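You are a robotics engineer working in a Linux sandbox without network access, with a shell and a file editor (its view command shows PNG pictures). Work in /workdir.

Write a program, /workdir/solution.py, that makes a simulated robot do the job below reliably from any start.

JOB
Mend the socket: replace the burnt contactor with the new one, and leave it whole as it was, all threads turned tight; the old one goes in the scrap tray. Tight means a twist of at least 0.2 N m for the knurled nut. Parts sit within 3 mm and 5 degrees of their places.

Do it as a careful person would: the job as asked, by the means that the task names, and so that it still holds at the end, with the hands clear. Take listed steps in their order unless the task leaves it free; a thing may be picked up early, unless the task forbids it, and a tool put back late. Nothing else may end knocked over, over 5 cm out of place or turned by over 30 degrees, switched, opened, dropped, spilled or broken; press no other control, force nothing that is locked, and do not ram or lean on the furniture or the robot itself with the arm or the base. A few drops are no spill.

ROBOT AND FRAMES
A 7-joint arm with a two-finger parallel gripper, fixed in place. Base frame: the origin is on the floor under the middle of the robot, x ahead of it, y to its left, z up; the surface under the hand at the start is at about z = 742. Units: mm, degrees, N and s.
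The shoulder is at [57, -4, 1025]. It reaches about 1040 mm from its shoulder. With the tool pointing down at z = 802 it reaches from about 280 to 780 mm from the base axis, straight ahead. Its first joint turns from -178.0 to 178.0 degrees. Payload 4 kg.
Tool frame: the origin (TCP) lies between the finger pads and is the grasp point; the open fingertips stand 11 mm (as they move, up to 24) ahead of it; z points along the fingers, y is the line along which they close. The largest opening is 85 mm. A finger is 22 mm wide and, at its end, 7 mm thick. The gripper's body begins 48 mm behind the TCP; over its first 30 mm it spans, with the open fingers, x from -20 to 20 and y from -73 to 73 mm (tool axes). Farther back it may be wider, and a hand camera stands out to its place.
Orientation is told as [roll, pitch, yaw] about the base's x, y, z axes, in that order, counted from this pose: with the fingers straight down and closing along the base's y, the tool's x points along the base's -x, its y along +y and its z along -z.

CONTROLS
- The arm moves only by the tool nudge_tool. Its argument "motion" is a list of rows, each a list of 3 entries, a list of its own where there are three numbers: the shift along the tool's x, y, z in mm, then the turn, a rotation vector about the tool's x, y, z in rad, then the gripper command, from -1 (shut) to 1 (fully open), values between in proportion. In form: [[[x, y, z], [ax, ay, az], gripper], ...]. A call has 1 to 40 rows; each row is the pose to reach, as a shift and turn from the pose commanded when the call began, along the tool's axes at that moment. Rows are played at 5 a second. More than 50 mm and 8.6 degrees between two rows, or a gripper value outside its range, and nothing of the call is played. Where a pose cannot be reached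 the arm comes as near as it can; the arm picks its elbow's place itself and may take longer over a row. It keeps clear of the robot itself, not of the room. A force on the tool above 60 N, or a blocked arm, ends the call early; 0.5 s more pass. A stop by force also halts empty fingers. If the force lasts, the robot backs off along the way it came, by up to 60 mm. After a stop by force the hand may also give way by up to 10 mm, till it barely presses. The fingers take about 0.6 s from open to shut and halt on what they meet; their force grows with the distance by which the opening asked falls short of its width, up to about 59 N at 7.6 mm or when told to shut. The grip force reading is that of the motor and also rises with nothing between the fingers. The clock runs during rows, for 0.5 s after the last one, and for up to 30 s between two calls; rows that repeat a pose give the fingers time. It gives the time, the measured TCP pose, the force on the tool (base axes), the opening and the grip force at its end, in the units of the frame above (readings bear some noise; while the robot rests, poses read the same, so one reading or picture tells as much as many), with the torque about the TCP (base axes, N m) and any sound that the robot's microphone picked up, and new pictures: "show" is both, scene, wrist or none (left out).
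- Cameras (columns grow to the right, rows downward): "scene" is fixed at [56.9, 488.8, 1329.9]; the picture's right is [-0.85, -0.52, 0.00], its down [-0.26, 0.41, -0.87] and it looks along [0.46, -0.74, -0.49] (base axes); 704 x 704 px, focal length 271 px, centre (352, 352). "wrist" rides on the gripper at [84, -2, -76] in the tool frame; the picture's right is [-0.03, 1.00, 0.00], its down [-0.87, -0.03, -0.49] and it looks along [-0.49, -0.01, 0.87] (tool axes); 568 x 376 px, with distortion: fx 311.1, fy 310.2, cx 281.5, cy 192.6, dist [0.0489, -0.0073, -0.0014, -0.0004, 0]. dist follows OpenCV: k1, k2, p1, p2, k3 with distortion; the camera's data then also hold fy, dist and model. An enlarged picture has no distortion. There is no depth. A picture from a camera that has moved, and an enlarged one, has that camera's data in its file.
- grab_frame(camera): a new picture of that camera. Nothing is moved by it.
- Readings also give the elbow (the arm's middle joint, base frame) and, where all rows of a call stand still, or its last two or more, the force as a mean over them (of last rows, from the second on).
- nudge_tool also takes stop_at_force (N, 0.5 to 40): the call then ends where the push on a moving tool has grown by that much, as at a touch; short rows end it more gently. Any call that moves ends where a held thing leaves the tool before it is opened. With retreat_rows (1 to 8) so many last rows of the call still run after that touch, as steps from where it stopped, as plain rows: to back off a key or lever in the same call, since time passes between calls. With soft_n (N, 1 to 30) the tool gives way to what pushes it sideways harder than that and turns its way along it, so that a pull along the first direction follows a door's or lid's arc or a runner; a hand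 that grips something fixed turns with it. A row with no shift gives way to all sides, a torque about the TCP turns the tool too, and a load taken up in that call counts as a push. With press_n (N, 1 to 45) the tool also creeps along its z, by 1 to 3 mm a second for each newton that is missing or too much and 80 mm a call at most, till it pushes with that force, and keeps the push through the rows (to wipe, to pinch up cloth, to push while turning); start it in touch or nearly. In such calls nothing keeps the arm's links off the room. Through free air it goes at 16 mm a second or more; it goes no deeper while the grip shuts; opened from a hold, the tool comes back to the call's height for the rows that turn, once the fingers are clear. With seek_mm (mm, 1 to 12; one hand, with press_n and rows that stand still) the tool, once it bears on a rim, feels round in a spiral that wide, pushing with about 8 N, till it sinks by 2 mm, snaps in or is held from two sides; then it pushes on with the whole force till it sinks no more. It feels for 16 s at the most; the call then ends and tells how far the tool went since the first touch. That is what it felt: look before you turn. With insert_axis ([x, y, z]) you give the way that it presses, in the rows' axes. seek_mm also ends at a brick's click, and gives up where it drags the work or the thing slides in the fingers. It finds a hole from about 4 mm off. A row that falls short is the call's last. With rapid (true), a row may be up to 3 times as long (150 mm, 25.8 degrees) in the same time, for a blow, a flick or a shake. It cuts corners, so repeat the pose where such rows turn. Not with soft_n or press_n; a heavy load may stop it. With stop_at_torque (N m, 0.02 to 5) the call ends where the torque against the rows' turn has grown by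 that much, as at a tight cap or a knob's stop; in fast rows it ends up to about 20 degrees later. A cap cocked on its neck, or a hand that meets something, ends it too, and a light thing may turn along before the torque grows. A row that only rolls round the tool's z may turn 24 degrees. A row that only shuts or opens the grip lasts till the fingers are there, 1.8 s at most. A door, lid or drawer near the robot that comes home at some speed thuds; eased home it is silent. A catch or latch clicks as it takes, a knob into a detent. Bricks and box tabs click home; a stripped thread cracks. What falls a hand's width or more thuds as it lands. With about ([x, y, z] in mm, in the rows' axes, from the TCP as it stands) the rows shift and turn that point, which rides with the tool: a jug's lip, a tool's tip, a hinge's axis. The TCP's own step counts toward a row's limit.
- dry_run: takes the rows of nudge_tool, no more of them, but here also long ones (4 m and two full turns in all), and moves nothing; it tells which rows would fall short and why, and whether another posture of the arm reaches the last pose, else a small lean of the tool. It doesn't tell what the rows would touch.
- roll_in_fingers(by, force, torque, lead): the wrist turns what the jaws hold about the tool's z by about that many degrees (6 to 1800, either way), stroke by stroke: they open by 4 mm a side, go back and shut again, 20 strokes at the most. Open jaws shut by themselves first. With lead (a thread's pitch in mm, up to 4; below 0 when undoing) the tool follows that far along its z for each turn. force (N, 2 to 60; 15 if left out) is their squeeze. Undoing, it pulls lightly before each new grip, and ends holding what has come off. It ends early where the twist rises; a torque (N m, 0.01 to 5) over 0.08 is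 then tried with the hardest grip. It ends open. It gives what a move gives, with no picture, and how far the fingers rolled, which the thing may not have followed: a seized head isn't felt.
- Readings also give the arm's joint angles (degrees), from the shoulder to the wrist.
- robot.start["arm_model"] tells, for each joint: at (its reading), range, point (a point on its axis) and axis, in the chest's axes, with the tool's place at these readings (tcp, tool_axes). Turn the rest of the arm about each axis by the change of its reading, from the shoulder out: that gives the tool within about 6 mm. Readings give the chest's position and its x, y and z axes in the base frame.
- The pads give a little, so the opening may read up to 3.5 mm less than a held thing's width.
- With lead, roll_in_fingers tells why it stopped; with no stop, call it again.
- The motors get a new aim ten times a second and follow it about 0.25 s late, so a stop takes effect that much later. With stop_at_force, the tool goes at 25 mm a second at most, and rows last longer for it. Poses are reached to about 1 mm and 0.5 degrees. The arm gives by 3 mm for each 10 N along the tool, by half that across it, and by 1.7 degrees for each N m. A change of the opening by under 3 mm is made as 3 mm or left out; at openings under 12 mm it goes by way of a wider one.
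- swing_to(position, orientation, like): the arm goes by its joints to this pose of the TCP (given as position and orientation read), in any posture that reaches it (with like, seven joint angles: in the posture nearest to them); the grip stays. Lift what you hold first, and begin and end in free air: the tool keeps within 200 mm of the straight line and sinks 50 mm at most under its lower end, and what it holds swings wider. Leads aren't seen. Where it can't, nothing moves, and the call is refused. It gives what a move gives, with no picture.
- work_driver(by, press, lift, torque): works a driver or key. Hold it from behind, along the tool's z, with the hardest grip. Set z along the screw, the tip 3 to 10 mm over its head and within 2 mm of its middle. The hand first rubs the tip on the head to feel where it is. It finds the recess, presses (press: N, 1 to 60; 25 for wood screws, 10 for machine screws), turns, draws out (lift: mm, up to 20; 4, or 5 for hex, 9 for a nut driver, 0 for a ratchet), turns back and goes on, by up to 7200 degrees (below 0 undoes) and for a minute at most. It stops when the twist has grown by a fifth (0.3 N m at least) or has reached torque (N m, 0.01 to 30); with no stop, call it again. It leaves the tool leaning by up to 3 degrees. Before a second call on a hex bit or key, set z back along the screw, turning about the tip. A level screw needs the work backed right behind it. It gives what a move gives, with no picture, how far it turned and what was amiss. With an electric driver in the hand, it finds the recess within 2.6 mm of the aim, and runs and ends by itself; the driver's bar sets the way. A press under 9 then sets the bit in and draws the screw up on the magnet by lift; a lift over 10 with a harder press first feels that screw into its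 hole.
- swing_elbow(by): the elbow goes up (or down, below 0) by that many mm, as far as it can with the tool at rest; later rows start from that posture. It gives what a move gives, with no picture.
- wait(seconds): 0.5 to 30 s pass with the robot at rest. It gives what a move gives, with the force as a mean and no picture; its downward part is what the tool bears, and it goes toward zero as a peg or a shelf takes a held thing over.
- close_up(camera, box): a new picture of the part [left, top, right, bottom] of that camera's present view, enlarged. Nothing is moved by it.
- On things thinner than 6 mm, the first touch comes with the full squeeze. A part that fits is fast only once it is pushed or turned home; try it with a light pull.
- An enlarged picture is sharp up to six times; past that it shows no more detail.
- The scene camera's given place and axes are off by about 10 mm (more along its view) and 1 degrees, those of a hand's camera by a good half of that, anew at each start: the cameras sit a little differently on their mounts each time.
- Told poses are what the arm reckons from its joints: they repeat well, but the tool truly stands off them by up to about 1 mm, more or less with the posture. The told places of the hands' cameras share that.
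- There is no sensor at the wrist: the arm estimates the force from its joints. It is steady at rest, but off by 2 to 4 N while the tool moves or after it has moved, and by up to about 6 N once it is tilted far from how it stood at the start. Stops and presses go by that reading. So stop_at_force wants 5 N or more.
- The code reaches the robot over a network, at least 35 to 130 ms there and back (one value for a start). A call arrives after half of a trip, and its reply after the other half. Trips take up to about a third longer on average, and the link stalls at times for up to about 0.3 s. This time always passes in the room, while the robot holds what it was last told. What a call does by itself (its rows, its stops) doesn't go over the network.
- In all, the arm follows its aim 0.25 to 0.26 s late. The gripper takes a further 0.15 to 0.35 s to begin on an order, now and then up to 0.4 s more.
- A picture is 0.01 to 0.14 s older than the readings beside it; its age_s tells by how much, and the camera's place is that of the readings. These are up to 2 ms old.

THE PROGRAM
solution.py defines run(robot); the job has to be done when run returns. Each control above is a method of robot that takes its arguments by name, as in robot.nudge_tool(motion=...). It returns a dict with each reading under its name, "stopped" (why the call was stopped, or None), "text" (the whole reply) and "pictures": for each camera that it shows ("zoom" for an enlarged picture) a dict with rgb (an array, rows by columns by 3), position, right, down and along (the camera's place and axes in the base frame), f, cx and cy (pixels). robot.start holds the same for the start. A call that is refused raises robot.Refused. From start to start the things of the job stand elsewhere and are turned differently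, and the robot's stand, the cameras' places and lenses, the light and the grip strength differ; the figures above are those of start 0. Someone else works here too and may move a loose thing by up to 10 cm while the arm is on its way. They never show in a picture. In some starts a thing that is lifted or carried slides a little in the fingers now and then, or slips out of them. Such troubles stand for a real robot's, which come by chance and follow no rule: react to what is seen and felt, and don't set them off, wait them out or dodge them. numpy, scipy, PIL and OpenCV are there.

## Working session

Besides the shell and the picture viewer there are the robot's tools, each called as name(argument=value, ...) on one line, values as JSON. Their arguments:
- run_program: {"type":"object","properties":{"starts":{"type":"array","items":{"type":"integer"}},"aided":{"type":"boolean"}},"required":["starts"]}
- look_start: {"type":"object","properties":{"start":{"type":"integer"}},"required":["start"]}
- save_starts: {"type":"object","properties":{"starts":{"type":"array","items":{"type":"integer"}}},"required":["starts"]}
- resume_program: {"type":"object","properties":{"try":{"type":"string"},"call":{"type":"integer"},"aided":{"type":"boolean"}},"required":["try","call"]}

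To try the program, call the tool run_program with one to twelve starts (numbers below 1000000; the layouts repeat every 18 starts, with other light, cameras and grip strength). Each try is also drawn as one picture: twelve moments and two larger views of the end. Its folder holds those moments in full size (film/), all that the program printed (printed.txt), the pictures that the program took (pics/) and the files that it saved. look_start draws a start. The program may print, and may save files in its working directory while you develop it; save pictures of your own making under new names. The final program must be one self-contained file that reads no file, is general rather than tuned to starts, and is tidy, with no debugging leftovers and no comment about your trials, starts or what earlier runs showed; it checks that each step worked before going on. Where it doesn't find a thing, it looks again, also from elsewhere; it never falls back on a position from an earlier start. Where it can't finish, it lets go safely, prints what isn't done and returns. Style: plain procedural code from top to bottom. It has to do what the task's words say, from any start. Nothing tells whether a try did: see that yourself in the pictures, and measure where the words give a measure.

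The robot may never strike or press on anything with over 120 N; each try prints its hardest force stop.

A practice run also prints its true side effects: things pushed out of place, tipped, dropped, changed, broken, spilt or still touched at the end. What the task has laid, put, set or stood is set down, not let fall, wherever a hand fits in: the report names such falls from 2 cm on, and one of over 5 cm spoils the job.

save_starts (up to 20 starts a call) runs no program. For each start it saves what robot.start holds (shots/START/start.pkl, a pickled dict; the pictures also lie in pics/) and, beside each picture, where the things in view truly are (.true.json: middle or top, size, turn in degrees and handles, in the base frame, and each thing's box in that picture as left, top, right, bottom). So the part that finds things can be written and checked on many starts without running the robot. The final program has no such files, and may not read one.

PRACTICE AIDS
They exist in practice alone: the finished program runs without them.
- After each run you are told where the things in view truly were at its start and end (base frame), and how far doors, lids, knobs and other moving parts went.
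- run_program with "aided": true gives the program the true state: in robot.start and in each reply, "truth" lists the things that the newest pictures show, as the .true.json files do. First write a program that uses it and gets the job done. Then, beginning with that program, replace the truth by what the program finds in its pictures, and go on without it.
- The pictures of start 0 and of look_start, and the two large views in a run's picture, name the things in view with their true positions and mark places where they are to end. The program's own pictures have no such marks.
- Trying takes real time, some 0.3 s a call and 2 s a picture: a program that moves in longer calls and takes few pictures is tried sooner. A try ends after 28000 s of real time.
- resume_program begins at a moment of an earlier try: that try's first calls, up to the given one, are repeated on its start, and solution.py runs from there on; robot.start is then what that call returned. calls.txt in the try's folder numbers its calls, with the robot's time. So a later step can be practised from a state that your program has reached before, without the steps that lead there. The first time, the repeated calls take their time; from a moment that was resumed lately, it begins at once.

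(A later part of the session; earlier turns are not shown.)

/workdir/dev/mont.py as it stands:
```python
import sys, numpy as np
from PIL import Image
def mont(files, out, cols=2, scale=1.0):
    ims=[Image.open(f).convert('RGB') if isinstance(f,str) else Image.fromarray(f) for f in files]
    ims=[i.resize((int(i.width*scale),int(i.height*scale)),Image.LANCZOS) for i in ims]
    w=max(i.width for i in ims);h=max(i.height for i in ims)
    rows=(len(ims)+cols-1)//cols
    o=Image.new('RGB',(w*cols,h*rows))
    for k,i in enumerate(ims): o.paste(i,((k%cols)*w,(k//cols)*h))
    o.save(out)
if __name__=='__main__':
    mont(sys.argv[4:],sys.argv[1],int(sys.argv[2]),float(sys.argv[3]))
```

View /workdir/pics/m.png

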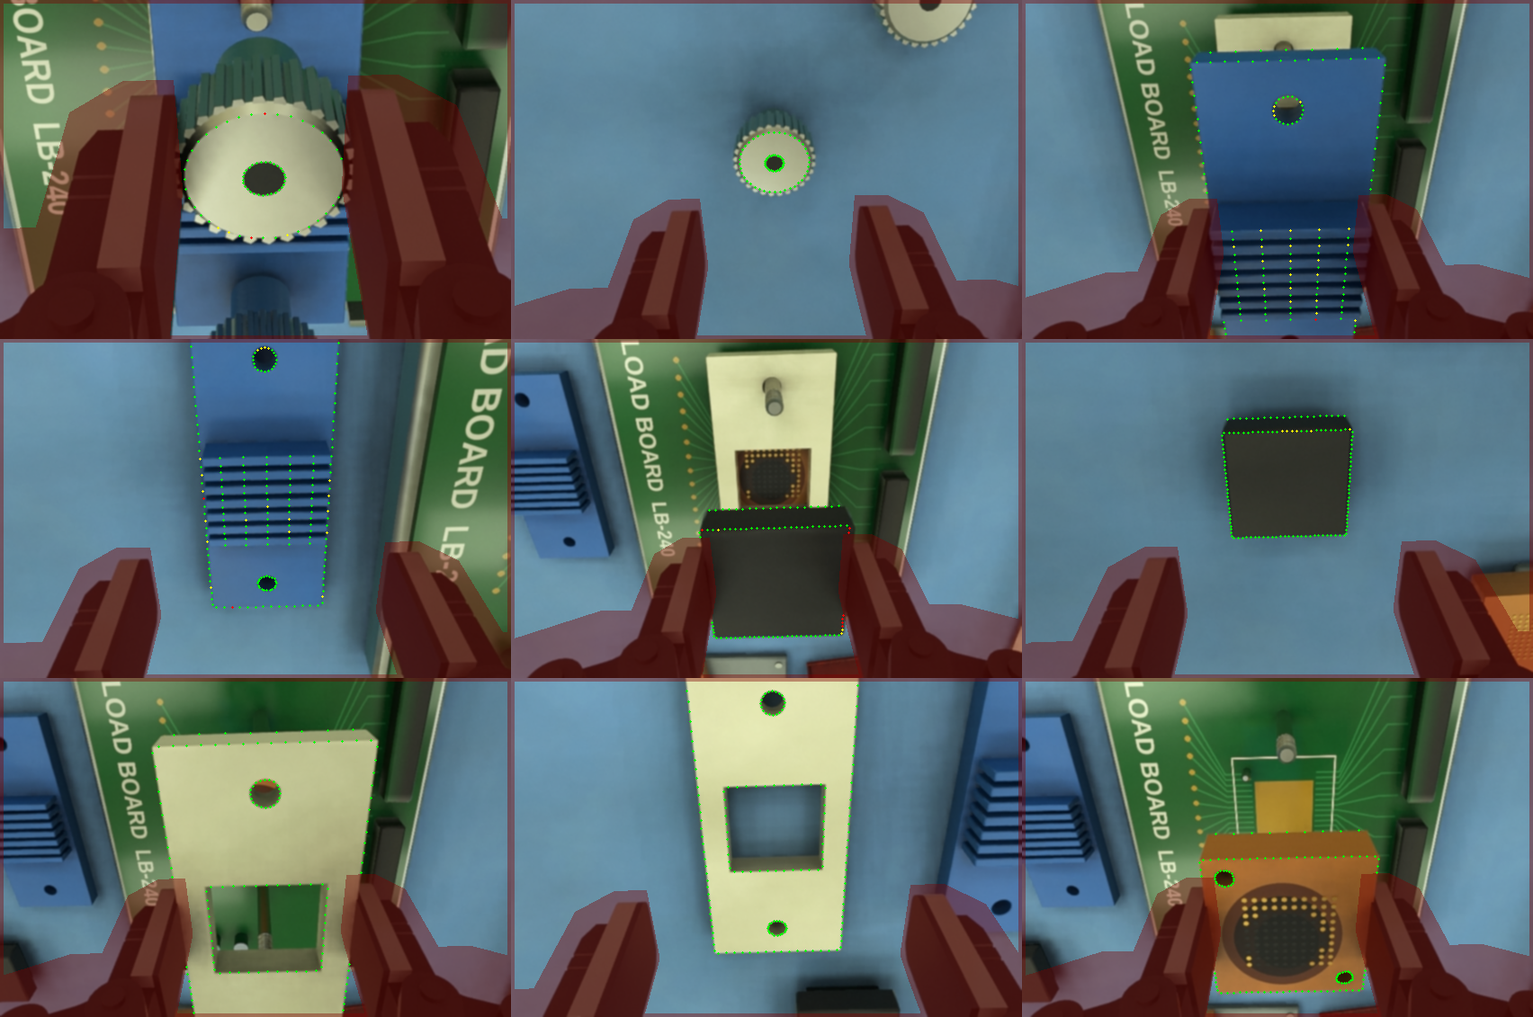

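```bash
cd /workdir && ls -la . dev runs && cat dev/a_head.py
```

```text
.:
total 36
drwxr-xr-x  7 agent agent 4096 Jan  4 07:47 .
drwxr-xr-x 22 root  root  4096 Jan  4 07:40 ..
drwxr-xr-x  2 agent agent 4096 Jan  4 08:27 dev
drwxr-xr-x  2 agent agent 4096 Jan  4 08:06 pics
drwxr-xr-x 21 agent agent 4096 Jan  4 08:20 runs
drwxr-xr-x 20 agent agent 4096 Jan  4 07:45 shots
-rw-r--r--  1 agent agent 4974 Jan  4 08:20 solution.py
drwxr-xr-x  3 agent agent 4096 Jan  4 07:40 start0

dev:
total 60
drwxr-xr-x 2 agent agent  4096 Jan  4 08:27 .
drwxr-xr-x 7 agent agent  4096 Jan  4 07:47 ..
-rw-r--r-- 1 agent agent  4258 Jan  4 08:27 a_head.py
-rw-r--r-- 1 agent agent 13960 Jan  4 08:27 b_vision.py
-rw-r--r-- 1 agent agent  2720 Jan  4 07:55 base.py
-rw-r--r-- 1 agent agent  3222 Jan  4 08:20 base2.py
-rw-r--r-- 1 agent agent   586 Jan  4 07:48 mont.py
-rw-r--r-- 1 agent agent   815 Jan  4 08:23 t1.py
-rw-r--r-- 1 agent agent  1043 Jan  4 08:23 t2.py
-rw-r--r-- 1 agent agent  2177 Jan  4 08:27 t3.py
-rw-r--r-- 1 agent agent  3588 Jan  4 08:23 v0.py

runs:
total 84
drwxr-xr-x 21 agent agent 4096 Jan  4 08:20 .
drwxr-xr-x  7 agent agent 4096 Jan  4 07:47 ..
drwxr-xr-x  4 agent agent 4096 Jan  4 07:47 002_start0
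drwxr-xr-x  4 agent agent 4096 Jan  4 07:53 003_start0
drwxr-xr-x  4 agent agent 4096 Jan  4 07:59 004_start0
drwxr-xr-x  4 agent agent 4096 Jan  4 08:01 005_start0
drwxr-xr-x  4 agent agent 4096 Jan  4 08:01 005_start18
drwxr-xr-x  4 agent agent 4096 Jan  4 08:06 006_start0
drwxr-xr-x  4 agent agent 4096 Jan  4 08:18 007_start0
drwxr-xr-x  4 agent agent 4096 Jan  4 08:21 008_start0
drwxr-xr-x  4 agent agent 4096 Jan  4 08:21 008_start1
drwxr-xr-x  4 agent agent 4096 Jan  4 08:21 008_start11
drwxr-xr-x  4 agent agent 4096 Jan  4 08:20 008_start13
drwxr-xr-x  4 agent agent 4096 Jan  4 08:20 008_start14
drwxr-xr-x  4 agent agent 4096 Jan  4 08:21 008_start16
drwxr-xr-x  4 agent agent 4096 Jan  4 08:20 008_start17
drwxr-xr-x  4 agent agent 4096 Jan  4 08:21 008_start3
drwxr-xr-x  4 agent agent 4096 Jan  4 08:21 008_start4
drwxr-xr-x  4 agent agent 4096 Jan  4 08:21 008_start7
drwxr-xr-x  4 agent agent 4096 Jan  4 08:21 008_start8
drwxr-xr-x  4 agent agent 4096 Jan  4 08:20 008_start9
"""Mend the test socket: swap the burnt contactor for the new one.

The socket is a stack on a fixed load board: contactor (on two dowels), guide frame (on two
studs), pusher block (in the frame's window), finned bridge (on the studs), two knurled nuts.

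Lengths are in mm and angles in degrees. A pose is a pair (point, rotation matrix). A part's own
frame has its origin in the middle of its foot, x along its length and z up. The board's frame
has its origin under the contactor, x along the studs and y away from the robot. Sizes are
nominal; the scale of the socket at hand is measured and multiplies them.
"""
import cv2
import numpy as np
from scipy.optimize import least_squares
from scipy.spatial.transform import Rotation

# The robot
BENCH_ABOUT = 742.0                       # rough height of the bench, for the first look only
TOOL_DOWN = np.diag([-1.0, 1.0, -1.0])    # the tool's axes at orientation [0, 0, 0]
SHOULDER = np.array([60.0, 0.0, 1025.0])
ARM_LENGTH = 733.0                        # shoulder to wrist, all but stretched
HAND_LENGTH = 309.5                       # wrist to TCP
WRIST_RANGE = (15.0, 345.0)               # the tool's yaw, counted from the arm's bearing
UP = np.array([0.0, 0.0, 1.0])

# The socket
BOARD_HEIGHT = 22.0
STUD_X = 43.0
STUD_TOP = 58.0
FIN_TOP = 58.0
PITCH = 1.0
THREAD_LENGTH = 7.0
GOLD_PADS = np.array([[x, -42.0, 0.0] for x in np.linspace(-50, 50, 14)])

# size; height of the foot over the board when seated; depth of the fit; height of the
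# fingertips over the foot in a grasp; the turn after which the part looks the same again
SHAPES = {
    "contactor": dict(size=(50, 46, 14), seat=0, depth=9, tips=3, repeat=180),
    "frame": dict(size=(110, 50, 10), seat=14, depth=42, tips=1.5, repeat=180),
    "pusher": dict(size=(42, 42, 19), seat=17, depth=7, tips=9, repeat=90),
    "bridge": dict(size=(110, 44, 22), seat=36, depth=20, tips=1.5, repeat=180),
    "nut": dict(size=(26.5, 26.5, 27), seat=46, depth=4, tips=14.5, repeat=15),
}

arm = {}      # commanded pose and opening, last readings, the hand camera's mount and its error
world = {}    # the board's pose, the socket's scale, the bench's height, the tray, the parts


# ---------------------------------------------------------------- geometry

def turn(axis, degrees):
    return Rotation.from_euler(axis, degrees, degrees=True).as_matrix()


def turn_by(vector):
    return Rotation.from_rotvec(vector, degrees=True).as_matrix()


def wrap(angle, period=360.0):
    return (angle + period / 2) % period - period / 2


def heading(vector):
    return float(np.degrees(np.arctan2(vector[1], vector[0])))


def lean(rotation):
    return float(np.degrees(np.arccos(np.clip(rotation[2, 2], -1, 1))))


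def chain(outer, inner):
    return outer[0] + outer[1] @ inner[0], outer[1] @ inner[1]


def inverse(pose):
    return -pose[1].T @ pose[0], pose[1].T


def placed(pose, nominal_points):
    """Where points of a part or of the board lie when it has this pose."""
    return pose[0] + world["scale"] * np.asarray(nominal_points, float) @ pose[1].T


def lattice(xs, ys, zs):
    return np.stack(np.meshgrid(xs, ys, zs), -1).reshape(-1, 3).astype(float)


def steps(half, step):
    count = int(half / step)
    return np.arange(-count, count + 1) * step


def corners(shape):
    length, width, height = SHAPES[shape]["size"]
    return lattice([-length / 2, length / 2], [-width / 2, width / 2], [0, height])


def tip_reach(opening):
    """How far the fingertips stand ahead of the TCP."""
    return float(np.interp(opening, [0, 28, 40, 50, 65, 85], [24, 23.9, 22.9, 21.2, 17.9, 11.2]))


def hand_blocks(opening):
    """Corners of convex blocks that hold the fingers and their links, in the tool's frame."""
    inner, tip = opening / 2, tip_reach(opening)
    finger = np.vstack([lattice([-11, 11], [inner, inner + 7], [tip]),
                        lattice([-11, 11], [inner, inner + 14], [tip - 8, tip - 38])])
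    links = np.vstack([lattice([-14, 14], [inner + 2, inner + 20], [tip - 34]),
                       lattice([-20, 20], [inner + 2, inner + 34], [tip - 48]),
                       lattice([-20, 20], [8, inner + 38], [-60])])
    return [block * [1, side, 1] for block in (finger, links) for side in (1, -1)]
```

```bash
cd /workdir && cat dev/b_vision.py
```

```text
# ---------------------------------------------------------------- pictures

def read_pose(reply):
    return np.array(reply["position"], float), turn("xyz", reply["orientation"]) @ TOOL_DOWN


def told_camera(picture):
    axes = np.column_stack([picture["right"], picture["down"], picture["along"]])
    return np.array(picture["position"], float), Rotation.from_matrix(axes).as_matrix()


def corrected(camera, error):
    return chain(camera, (error[:3], turn_by(error[3:6])))


def project(view, points):
    local = (points - view["camera"][0]) @ view["camera"][1]
    return local[..., :2] / np.maximum(local[..., 2:], 1.0) * view["f"] + view["centre"]


def on_level(view, pixels, height):
    """The points at this height that show at these pixels."""
    flat = (np.atleast_2d(pixels) - view["centre"]) / view["f"]
    rays = np.column_stack([flat, np.ones(len(flat))]) @ view["camera"][1].T
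    return view["camera"][0] + rays * (height - view["camera"][0][2]) / np.minimum(rays[:, 2:], -0.05)


def sample(image, pixels):
    """Values of an image at an array of pixels; zero outside it."""
    grid = pixels.astype(np.float32).reshape(-1, pixels.shape[-2], 2)
    values = cv2.remap(image, grid, None, cv2.INTER_LINEAR)
    return values.reshape(pixels.shape[:-1] + image.shape[2:])


def silhouette(view, points):
    mask = np.zeros(view["image"].shape[:2], np.uint8)
    hull = cv2.convexHull(np.clip(project(view, points), -2e4, 2e4).round().astype(np.int32))
    return cv2.fillConvexPoly(mask, hull, 1) > 0


def make_view(picture, reply):
    """A picture with its corrected camera, the tool's pose, and the pixels free of fingers."""
    told = told_camera(picture)
    view = dict(image=cv2.GaussianBlur(picture["rgb"].astype(np.float32), (0, 0), 0.7),
                told=told, camera=corrected(told, arm["camera error"]), tool=read_pose(reply),
                f=picture["f"], centre=np.array([picture["cx"], picture["cy"]]))
    clear = np.zeros(view["image"].shape[:2], np.float32)
    clear[1:-1, 1:-1] = 1
    for block in hand_blocks(reply["opening"]):
        clear[silhouette(view, view["tool"][0] + block @ view["tool"][1].T)] = 0
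    view["clear"] = cv2.erode(clear, np.ones((7, 7), np.uint8))
    return view


def pixels_per_mm(view, point):
    return view["f"] / max((point - view["camera"][0]) @ view["camera"][1][:, 2], 30.0)


def largest_patch(mask, closing):
    """Pixels of the largest connected patch of a mask."""
    mask = cv2.morphologyEx(mask.astype(np.uint8), cv2.MORPH_OPEN, np.ones((3, 3), np.uint8))
    mask = cv2.morphologyEx(mask, cv2.MORPH_CLOSE, np.ones((closing, closing), np.uint8))
    count, labels, stats, _ = cv2.connectedComponentsWithStats(mask)
    if count < 2:
        return np.zeros((0, 2))
    return np.argwhere(labels == 1 + np.argmax(stats[1:, cv2.CC_STAT_AREA]))[:, ::-1].astype(float)


def find_discs(view, around, span, radius, sign):
    """Level discs near a point, lighter (sign 1) or darker (-1) than their ground; best first."""
    cell = radius / 6
    offsets = steps(span + 2.2 * radius, cell)
    points = around + lattice(offsets, offsets, [0]).reshape(len(offsets), len(offsets), 3)
    pixels = project(view, points)
    disc = (np.hypot(*np.mgrid[-13:14, -13:14]) < 6).astype(np.float32)
    match = sign * cv2.matchTemplate(sample(view["image"], pixels)[..., 0],
                                     cv2.GaussianBlur(disc, (0, 0), 1.2), cv2.TM_CCOEFF_NORMED)
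    seen = cv2.erode(sample(view["clear"], pixels), np.ones((17, 17), np.uint8))[13:-13, 13:-13]
    peaks = (match == cv2.dilate(match, np.ones((13, 13), np.uint8))) & (match > 0.75) & (seen > 0.9)
    found = []
    for row, column in np.argwhere(peaks[1:-1, 1:-1]) + 1:
        shift = [peak_offset(*match[row, column - 1:column + 2]),
                 peak_offset(*match[row - 1:row + 2, column]), 0]
        found.append((match[row, column], points[row + 13, column + 13] + cell * np.array(shift)))
    return [point for _, point in sorted(found, key=lambda item: -item[0])]


def peak_offset(before, peak, after):
    return np.clip(0.5 * (before - after) / np.minimum(before - 2 * peak + after, -1e-6), -1, 1)


# ---------------------------------------------------------------- edge models of the parts

def line(start, end, spacing):
    start, end = np.array(start, float), np.array(end, float)
    length = np.linalg.norm(end - start)
    count = max(2, int(length / spacing))
    points = start + np.outer((np.arange(count) + 0.5) / count, end - start)
    return np.hstack([points, np.tile((end - start) / length, (count, 1))])


def rectangle(half_x, half_y, z, spacing=3.0):
    ring = [(-half_x, -half_y, z), (half_x, -half_y, z), (half_x, half_y, z), (-half_x, half_y, z)]
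    return np.vstack([line(ring[i - 1], ring[i], spacing) for i in range(4)])


def circle(x, y, z, radius, count):
    angles = np.arange(count) * 2 * np.pi / count
    cos, sin, zero = np.cos(angles), np.sin(angles), np.zeros(count)
    return np.column_stack([x + radius * cos, y + radius * sin, z + zero, -sin, cos, zero])


# Rows of point and direction along the edges that show in a picture
EDGES = {
    "contactor": np.vstack([rectangle(25, 23, 14, 2), rectangle(25, 23, 0, 5),
                            circle(-19, -17, 14, 2.55, 20), circle(19, 17, 14, 2.55, 20)]),
    "frame": np.vstack([rectangle(55, 25, 10), rectangle(16.5, 16.5, 10), rectangle(55, 25, 0, 6),
                        circle(-STUD_X, 0, 10, 3.55, 20), circle(STUD_X, 0, 10, 3.55, 20)]),
    "pusher": np.vstack([rectangle(20.8, 20.8, 18.8, 1.5), rectangle(20.8, 20.8, 7.2, 2)]),
    "bridge": np.vstack([rectangle(55, 22, 10), rectangle(55, 22, 0, 6),
                         circle(-STUD_X, 0, 10, 3.55, 20), circle(STUD_X, 0, 10, 3.55, 20)]
                        + [line((x + side, -18, 22), (x + side, 18, 22), 7)
                           for x in range(-15, 16, 5) for side in (-1.3, 1.3)]),
    "nut": np.vstack([circle(0, 0, 27, 3.0, 30), circle(0, 0, 27, 11.3, 40)]),
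}

# Boxes (least and greatest corner) that hide a part's own edges
SOLIDS = {
    "contactor": [[(-25, -23, 0), (25, 23, 14)]],
    "frame": [[(-55, -25, 0), (55, 25, 10)]],
    "pusher": [[(-20.8, -20.8, 7.2), (20.8, 20.8, 18.8)]],
    "bridge": [[(-55, -22, 0), (55, 22, 10)], [(-16.3, -19.5, 10), (16.3, 19.5, 22)]],
    "nut": [[(-12, -12, 14), (12, 12, 27)]],
}

# Where a part's colour is read: four points on its face, then four about its middle
COLOUR_SPOTS = {
    "contactor": np.vstack([lattice([-22.5, 22.5], [-9, 9], [14]), lattice([-3, 3], [-3, 3], [14])]),
    "frame": np.vstack([lattice([-33, -24], [-12, 12], [10]), lattice([-3, 3], [-3, 3], [10])]),
    "pusher": np.vstack([lattice([-13, 13], [-13, 13], [19]), lattice([-3, 3], [-3, 3], [19])]),
    "bridge": np.vstack([lattice([-28, 28], [-12, 12], [10]), lattice([-5, 5], [-5, 5], [22])]),
    "nut": np.vstack([lattice([-5, 5], [-5, 5], [27]), lattice([-0.5, 0.5], [-0.5, 0.5], [27])]),
}


def visible_edges(view, shape, pose):
    """The rows of a part's edge model that the part itself does not hide from the camera."""
    edges = EDGES[shape]
    sight = pose[1].T @ (view["camera"][0] - pose[0]) / world["scale"] - edges[:, :3] + 1e-9
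    hidden = np.zeros(len(edges), bool)
    for least, greatest in np.array(SOLIDS[shape], float):
        first, second = (least + 0.05 - edges[:, :3]) / sight, (greatest - 0.05 - edges[:, :3]) / sight
        leave = np.maximum(first, second).min(1)
        hidden |= (np.minimum(first, second).max(1) < leave) & (leave > 0)
    return edges[~hidden]


def colour_fits(view, part, points, rotation):
    """For each of several places: has the picture this part's colours there?"""
    pixels = project(view, points[:, None] + placed((0, rotation), COLOUR_SPOTS[part["shape"]]))
    seen = sample(view["clear"], pixels)[..., None] + 1e-6
    colours = sample(view["image"], pixels) * seen
    face = colours[:, :4].sum(1) / seen[:, :4].sum(1) + 1
    middle = colours[:, 4:].sum(1) / seen[:, 4:].sum(1) + 1
    red, green, blue = face.T
    dark_middle = middle[:, 0] < 0.65 * red
    if part["shape"] == "contactor":
        return (red > 1.05 * green) & (red > 1.6 * blue) & (dark_middle == part["burnt"])
    if part["shape"] == "frame":
        return (red > 0.95 * blue) & (red > 0.75 * green) & (green > 0.7 * red) & (green > 60)
    if part["shape"] == "pusher":
        return (face.max(1) < 130) & (face.max(1) < 1.6 * face.min(1) + 6)
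    if part["shape"] == "bridge":
        return (blue > 1.2 * red) & (blue > 1.05 * green)
    return dark_middle & (face.max(1) < 1.9 * face.min(1))


def guess_poses(view, part, points, rotations, spacing, count):
    """Of all these places and turns, the few where the part's edges best match the picture's."""
    sigma = max(0.5, 0.5 * spacing * pixels_per_mm(view, points.mean(0)))
    smooth = cv2.GaussianBlur(np.log(view["image"] + 25), (0, 0), sigma)
    across, down = (cv2.Sobel(smooth, cv2.CV_32F, *way, scale=sigma / 8) for way in ((1, 0), (0, 1)))
    weight = view["clear"] / ((across ** 2 + down ** 2).sum(2) + 0.04 ** 2)
    field = np.dstack([(down ** 2 - across ** 2).sum(2), -2 * (across * down).sum(2)]) * weight[..., None]
    scored = []
    for rotation in rotations:
        for batch in np.array_split(points, len(points) // 8000 + 1):
            batch = batch[colour_fits(view, part, batch, rotation)]
            if not len(batch):
                continue
            edges = visible_edges(view, part["shape"], (batch.mean(0), rotation))
            if len(edges) < 20:
                continue
            spots = batch[:, None] + placed((0, rotation), edges[:, :3])
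            pixels = project(view, spots)
            x, y = np.moveaxis(project(view, spots + edges[:, 3:] @ rotation.T) - pixels, 2, 0)
            seen = sample(field, pixels)
            scores = ((seen[..., 0] * (x * x - y * y) + seen[..., 1] * 2 * x * y) / (x * x + y * y + 1e-9)).mean(1)
            scored += [(scores[i], batch[i], rotation) for i in np.argsort(-scores)[:60]]
    best = []
    for _, point, rotation in sorted(scored, key=lambda item: -item[0]):
        outline = placed((point, rotation), corners(part["shape"]))
        if all(np.abs(outline - placed(pose, corners(part["shape"]))).max() > 2.5 * spacing for pose in best):
            best.append((point, rotation))
            if len(best) == count:
                break
    return best


def match_edges(view, shape, pose, span):
    """Model points, their normals in the picture, the nearby picture edges, and which are real."""
    edges = visible_edges(view, shape, pose)
    if len(edges):
        edges = edges[sample(view["clear"], project(view, placed(pose, edges[:, :3]))) > 0.9]
    if not len(edges):
        return edges[:, :3], np.zeros((0, 2)), np.zeros((0, 2)), np.zeros(0, bool)
    spots = placed(pose, edges[:, :3])
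    pixels = project(view, spots)
    along = project(view, spots + 0.1 * edges[:, 3:] @ pose[1].T) - pixels
    along /= np.linalg.norm(along, axis=1, keepdims=True) + 1e-9
    normals = along[:, ::-1] * [1, -1]
    reach = max(2.5, span * pixels_per_mm(view, spots.mean(0)))
    offsets = steps(reach + 1.5, 0.5)
    across = pixels[:, None] + offsets[:, None] * normals[:, None]
    profile = 25 + np.mean([sample(view["image"], across + shift * along[:, None]) for shift in range(-2, 3)], axis=0)
    profile /= profile.mean((1, 2), keepdims=True)
    slope = np.linalg.norm(profile[:, 4:] - profile[:, :-4], axis=2)
    inner, offsets = slope[:, 1:-1], offsets[3:-3]
    peaks = (inner >= slope[:, :-2]) & (inner >= slope[:, 2:]) & (sample(view["clear"], across)[:, 3:-3] > 0.5)
    merit = peaks * inner / (inner + 0.25) * np.exp(-(offsets / reach) ** 2)
    rows, best = np.arange(len(edges)), merit.argmax(1)
    shift = offsets[best] + 0.5 * peak_offset(*(slope[rows, best + i] for i in range(3)))
    return edges[:, :3], normals, pixels + shift[:, None] * normals, peaks[rows, best] & (inner[rows, best] > 0.06)


def fit_pose(views, shape, guess, slack):
    """Pull a pose onto the pictures' edges. Gives it, and the share of the edges that agree.

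    slack is how far the guess may be off: three shifts, then three turns, about its own axes.
    """
    def pose_at(change):
        return chain(guess, (change[:3], turn_by(change[3:])))

    def misses(change):
        pose = pose_at(change)
        return np.concatenate([((project(view, placed(pose, points)) - found) * normals).sum(1)
                               for view, (points, normals, found, _) in zip(views, matches)])

    change, prior = np.zeros(6), np.diag(1 / np.array(slack, float) ** 2)
    zoom = pixels_per_mm(views[-1], guess[0])
    for span in (2.0, 1.4, 1.0, 0.7, 0.5):
        matches = [match_edges(view, shape, pose_at(change), span) for view in views]
        real = np.concatenate([match[3] for match in matches])
        if real.sum() < 20:
            return guess, 0.0
        for _ in range(3):
            miss = misses(change)
            slopes = np.column_stack([(misses(change + nudge) - miss) / 0.01 for nudge in 0.01 * np.eye(6)])
            weighted = slopes.T * real * 0.5 / (1 + (miss / max(0.6, 0.3 * span * zoom)) ** 2)
            change = change - np.linalg.solve(weighted @ slopes + prior, weighted @ miss + prior @ change)
    agree = real & (np.abs(misses(change)) < max(0.9, 0.35 * zoom))
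    return pose_at(change), float(agree.sum() / max(len(agree), 0.3 * len(EDGES[shape])))


def best_pose(view, part, points, rotations, spacing, slack, count=3):
    """The part's pose near one of these places and turns, and its quality from 0 to 1."""
    best = None, 0.0
    for guess in guess_poses(view, part, points, rotations, spacing, count):
        pose, quality = fit_pose([view], part["shape"], guess, slack)
        if quality > best[1] + 0.02 and colour_fits(view, part, pose[0][None], pose[1])[0]:
            best = pose, quality
    return best
```

```bash
cd /workdir && cat dev/base2.py && cat dev/v0.py
```

```text
import numpy as np, cv2, pickle
from scipy.spatial.transform import Rotation as Rot
R0 = np.diag([-1.0, 1.0, -1.0])
S = {}
def log(*a):
    with open('log.txt', 'a') as f: print(*a, file=f)
def rot(o):
    return Rot.from_euler('xyz', o, degrees=True).as_matrix() @ R0
def eul(R):
    return Rot.from_matrix(R @ R0).as_euler('xyz', degrees=True)
def down(yaw, tilt=0.0):
    return rot([0, tilt, yaw])
def gcmd(mm):
    return float(np.clip(mm / 85 * 2 - 1, -1, 1))
def ext(op):
    return float(np.interp(op, [0, 28, 40, 50, 65, 85], [23.8, 23.7, 22.7, 21.0, 17.7, 11.0]))
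STD = ('clock','position','orientation','wrist_force','moment','opening','finger_force','chest','elbow','joint','mean force')
def note(r, what=''):
    S['r'] = r
    extra = ' | '.join(l for l in r['text'].split('\n') if not l.startswith(STD))
    log('%6.1f'%r['clock'], what, r['position'], r['orientation'], 'F', r['wrist_force'], 'M', r['moment'], 'op', r['opening'], r['finger_force'], 'J', [int(j) for j in r['joint angles']], extra)
    return r
def swing(robot, p, R, like=None):
    if like is None: like = S['r']['joint angles']
    S['p'] = np.array(p, float); S['R'] = R
    return note(robot.swing_to(position=[float(v) for v in p], orientation=[float(v) for v in eul(R)], like=[float(v) for v in like]), 'swing')
def move(robot, p=None, R=None, g=None, step=30, astep=8, hold=0, **kw):
    p0, Rr = S['p'], S['R']
    if R is None: R = Rr
    p = p0 if p is None else np.asarray(p, float)
    if g is not None: S['g'] = gcmd(g)
    d = Rr.T @ (p - p0)
    w = Rot.from_matrix(Rr.T @ R).as_rotvec()
    n = int(max(1, np.ceil(np.linalg.norm(d) / step), np.ceil(np.degrees(np.linalg.norm(w)) / astep)))
    n = min(n, 40 - hold)
    rows = [[list(d * i / n), list(w * i / n), S['g']] for i in range(1, n + 1)]
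    rows += [rows[-1]] * hold
    r = note(robot.nudge_tool(motion=rows, **kw), 'move %s' % np.round(p, 1))
    S['p'], S['R'] = p, R
    if r['stopped'] and np.linalg.norm(d) > 0:
        u = (p - p0) / np.linalg.norm(d)
        S['p'] = p0 + u * ((np.array(r['position']) - p0) @ u)
    return r
def up(robot, dz, **kw):
    return move(robot, S['p'] + [0, 0, dz], **kw)
def twist(robot, deg, dz=0.0, per=24, **kw):
    n = int(np.ceil(abs(deg) / per))
    rows = [[[0, 0, -dz * i / n], [0, 0, -np.radians(deg) * i / n], S['g']] for i in range(1, n + 1)]
    r = note(robot.nudge_tool(motion=rows, **kw), 'twist %d' % deg)
    if r['stopped']:
        S['R'] = down(r['orientation'][2]); S['p'] = np.array([S['p'][0], S['p'][1], r['position'][2]])
    else:
        S['R'] = Rot.from_euler('z', deg, degrees=True).as_matrix() @ S['R']; S['p'] = S['p'] + [0, 0, dz]
    return r
def truth(r, name):
    return [x for x in r['truth'] if x['name'] == name]
def snap(robot, tag, box=(0, 0, 568, 376), camera='wrist'):
    r = robot.close_up(camera=camera, box=[int(v) for v in box])
    z = dict(r['pictures']['zoom'])
    S['n'] = S.get('n', 0) + 1
    z['tcp'] = S['r']['position']; z['ori'] = S['r']['orientation']; z['truth'] = r.get('truth'); z['opening'] = S['r']['opening']
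    cv2.imwrite('k%03d_%s.png' % (S['n'], tag), z['rgb'][:, :, ::-1])
    pickle.dump(z, open('k%03d_%s.pkl' % (S['n'], tag), 'wb'))
    return r
import numpy as np, cv2, pickle, glob
from scipy.spatial.transform import Rotation as Rot
from scipy.optimize import least_squares
R0 = np.diag([-1.0, 1.0, -1.0])
def rot(o): return Rot.from_euler('xyz', o, degrees=True).as_matrix() @ R0
def load(f):
    z = pickle.load(open(f, 'rb'))
    z['A'] = np.column_stack([z['right'], z['down'], z['along']]); z['img'] = z['rgb'].astype(np.float32)
    return z
def cam(z, e): return z['position'] + z['A'] @ e[:3], z['A'] @ Rot.from_rotvec(np.radians(e[3:6])).as_matrix()
def proj(z, e, P):
    c, A = cam(z, e); d = (P - c) @ A
    f = z['f'] * (1 + (e[6] if len(e) > 6 else 0) / 100)
    return d[..., :2] / d[..., 2:] * f + [z['cx'], z['cy']]
def ray(z, e, uv, h):
    c, A = cam(z, e); d = A @ [(uv[0] - z['cx']) / z['f'], (uv[1] - z['cy']) / z['f'], 1]
    return c + d * (h - c[2]) / d[2]
def Rz(a): return Rot.from_euler('z', a, degrees=True).as_matrix()
def rect(z, e, P, hx, hy, res, R=np.eye(3)):
    X, Y = np.meshgrid(np.arange(-hx, hx + 1e-6, res), np.arange(-hy, hy + 1e-6, res))
    G = P + X[..., None] * R[:, 0] + Y[..., None] * R[:, 1]
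    uv = proj(z, e, G).astype(np.float32)
    return cv2.remap(z['img'], uv[..., 0], uv[..., 1], cv2.INTER_CUBIC, borderMode=cv2.BORDER_REPLICATE), G
def spot(z, e, P, r, ro, span, sign):
    res = r / 10
    im, G = rect(z, e, P, span + ro, span + ro, res)
    g = im[..., 0] * sign
    n = int(ro / res); d = np.hypot(*np.mgrid[-n:n + 1, -n:n + 1]) * res
    t = cv2.GaussianBlur((d < r).astype(np.float32), (0, 0), 1.5)
    m = cv2.matchTemplate(g, t, cv2.TM_CCOEFF_NORMED)
    _, v, _, (i, j) = cv2.minMaxLoc(m[1:-1, 1:-1]); i += 1; j += 1
    sub = lambda a, b, c: 0.5 * (a - c) / (a - 2 * b + c - 1e-9)
    Q = G[j + n, i + n] + res * np.array([sub(*m[j, i - 1:i + 2]), sub(*m[j - 1:j + 2, i]), 0])
    return proj(z, e, Q), v
def tr(z, n): return [t for t in z['truth'] if t['name'] == n]
def calib(pics, ztop, nf=6, verbose=False):
    nuts = [np.array(t['centre'][:2] + [t['foot_top_z'][1]]) for t in tr(pics[0], 'knurled nut')]
    b = tr(pics[0], 'finned bridge')[0]; s = b['size'][0] / 110
    e = np.zeros(nf); X = np.array(nuts)
    for rnd in range(3):
        obs = []
        for k, z in enumerate(pics):
            for j, P in enumerate(X):
                uv = proj(z, e, P)
                if not (8 < uv[0] < 560 and 8 < uv[1] < 369): continue
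                uv, v = spot(z, e, P, 3 * s, 6 * s, 16 if rnd == 0 else 3, -1) if j < 2 else spot(z, e, P, 1.1 * s, 2.4 * s, 3, 1)
                if v > 0.75: obs.append((k, j, uv))
        def res(x):
            Y = x[nf:].reshape(-1, 3)
            r = [proj(pics[k], x[:nf], Y[j]) - uv for k, j, uv in obs]
            return np.concatenate([np.ravel(r) / 0.3, x[:nf] / np.array([6, 6, 6, .6, .6, .6, 2])[:nf], (x[nf:] - X.ravel()) / 20, [(Y[:2, 2].mean() - ztop) / 0.1]])
        o = least_squares(res, np.r_[e, X.ravel()], loss='soft_l1', f_scale=2)
        e = o.x[:nf]; X = o.x[nf:].reshape(-1, 3)
        rr = res(o.x)[:2 * len(obs)].reshape(-1, 2) * 0.3
        d = X[1] - X[0]; yaw = np.degrees(np.arctan2(d[1], d[0]))
        if np.cos(np.radians(yaw - b['yaw'])) < 0: yaw += 180
        C = X[:2].mean(0)
        if rnd == 0:
            s = np.linalg.norm(d[:2]) / 86; D = np.array([[u, -42, -73.8] for u in np.linspace(-50, 50, 14)]) * s
            X = np.vstack([X, C + D @ Rz(yaw).T])
    if verbose:
        for k in range(len(pics)):
            m = [i for i, o_ in enumerate(obs) if o_[0] == k]; print('   view', k, len(m), rr[m].mean(0).round(2), rr[m].std(0).round(2))
    return e, X, C, yaw, s, rr
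```

View /workdir/start0/pics/000_wrist.png

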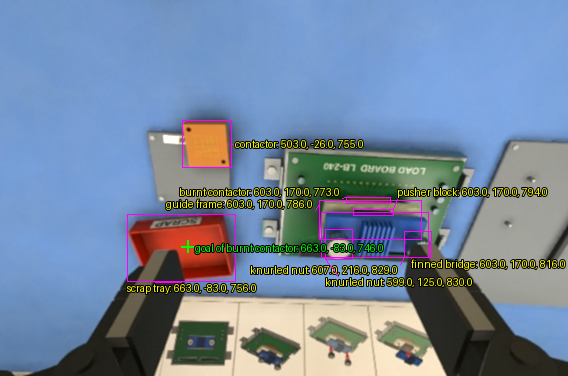

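```bash
cd /workdir && cat solution.py | tail -50; ls runs/008_start7; python3 dev/mont.py /tmp/m.png 4 0.62 $(for s in 0 1 3 4 7 8 9 11 13 14 16 17; do echo runs/008_start$s/k002_survey.png; done)
```

```text
    return r
def up(robot, dz, **kw):
    return move(robot, S['p'] + [0, 0, dz], **kw)
def twist(robot, deg, dz=0.0, per=24, **kw):
    n = int(np.ceil(abs(deg) / per))
    rows = [[[0, 0, -dz * i / n], [0, 0, -np.radians(deg) * i / n], S['g']] for i in range(1, n + 1)]
    r = note(robot.nudge_tool(motion=rows, **kw), 'twist %d' % deg)
    if r['stopped']:
        S['R'] = down(r['orientation'][2]); S['p'] = np.array([S['p'][0], S['p'][1], r['position'][2]])
    else:
        S['R'] = Rot.from_euler('z', deg, degrees=True).as_matrix() @ S['R']; S['p'] = S['p'] + [0, 0, dz]
    return r
def truth(r, name):
    return [x for x in r['truth'] if x['name'] == name]
def snap(robot, tag, box=(0, 0, 568, 376), camera='wrist'):
    r = robot.close_up(camera=camera, box=[int(v) for v in box])
    z = dict(r['pictures']['zoom'])
    S['n'] = S.get('n', 0) + 1
    z['tcp'] = S['r']['position']; z['ori'] = S['r']['orientation']; z['truth'] = r.get('truth'); z['opening'] = S['r']['opening']
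    cv2.imwrite('k%03d_%s.png' % (S['n'], tag), z['rgb'][:, :, ::-1])
    pickle.dump(z, open('k%03d_%s.pkl' % (S['n'], tag), 'wb'))
    return r
def nat(p, yaw):
    az = np.degrees(np.arctan2(p[1], p[0] - 60))
    return [az, 45, 0, 75, 0, 60, (yaw - az) % 360 - 180]
def sw(robot, p, yaw, tilt=0):
    return swing(robot, p, down(yaw, tilt), nat(p, yaw))
def run(robot):
    S['r'] = robot.start; S['g'] = 1
    pickle.dump(dict(robot.start), open('start.pkl', 'wb'))
    b = truth(robot.start, 'finned bridge')[0]; B = np.array(b['centre']); wy = b['yaw']
    az = np.degrees(np.arctan2(B[1], B[0] - 60)); rad = np.hypot(B[1], B[0] - 60)
    p0 = robot.start['position']; az0 = np.degrees(np.arctan2(p0[1], p0[0] - 60))
    pol = lambda a, r, z: [60 + r * np.cos(np.radians(a)), r * np.sin(np.radians(a)), z]
    sw(robot, pol(az0, 450, 1130), az0 + 180, 30); snap(robot, 'survey')
    sw(robot, pol(az, 430, 1080), az + 180, 30); r = snap(robot, 'survey')
    snap(robot, 'surveyzoom', (194, 30, 374, 170))
    for dy in (80, 0, -90, -180):
        sw(robot, pol(az, min(rad, 660), B[2] + 125), wy + dy); snap(robot, 'cal', (100, 70, 468, 314))
    sw(robot, pol(az, min(rad, 660) - 70, B[2] + 190), wy); snap(robot, 'cal', (200, 70, 500, 270))
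    sw(robot, [B[0], B[1], B[2] + 70], wy); snap(robot, 'cal', (30, 40, 538, 376))
    move(robot, g=0); move(robot, [B[0], B[1], B[2] + 41]); up(robot, -12, step=1, stop_at_force=6); snap(robot, 'touch'); up(robot, 40); move(robot, g=85)
    c = truth(r, 'contactor') or truth(robot.start, 'contactor')
    if c:
        c = c[0]; C = np.array(c['centre'])
        sw(robot, [C[0], C[1], 900], wy); snap(robot, 'new', (154, 90, 414, 263))
    c = truth(r, 'scrap')
    if c:
        C = np.array(c[0]['top']); a = np.degrees(np.arctan2(C[1], C[0] - 60))
        sw(robot, pol(a, min(660, np.hypot(C[1], C[0] - 60)), 930), wy); snap(robot, 'tray')
calls.txt
film
film.png
k001_survey.pkl
k001_survey.png
k002_survey.pkl
k002_survey.png
k003_surveyzoom.pkl
k003_surveyzoom.png
k004_cal.pkl
k004_cal.png
k005_cal.pkl
k005_cal.png
k006_cal.pkl
k006_cal.png
k007_cal.pkl
k007_cal.png
k008_cal.pkl
k008_cal.png
k009_cal.pkl
k009_cal.png
k010_touch.pkl
k010_touch.png
k011_new.pkl
k011_new.png
k012_tray.pkl
k012_tray.png
log.txt
pics
printed.txt
solution.py
start.pkl
```

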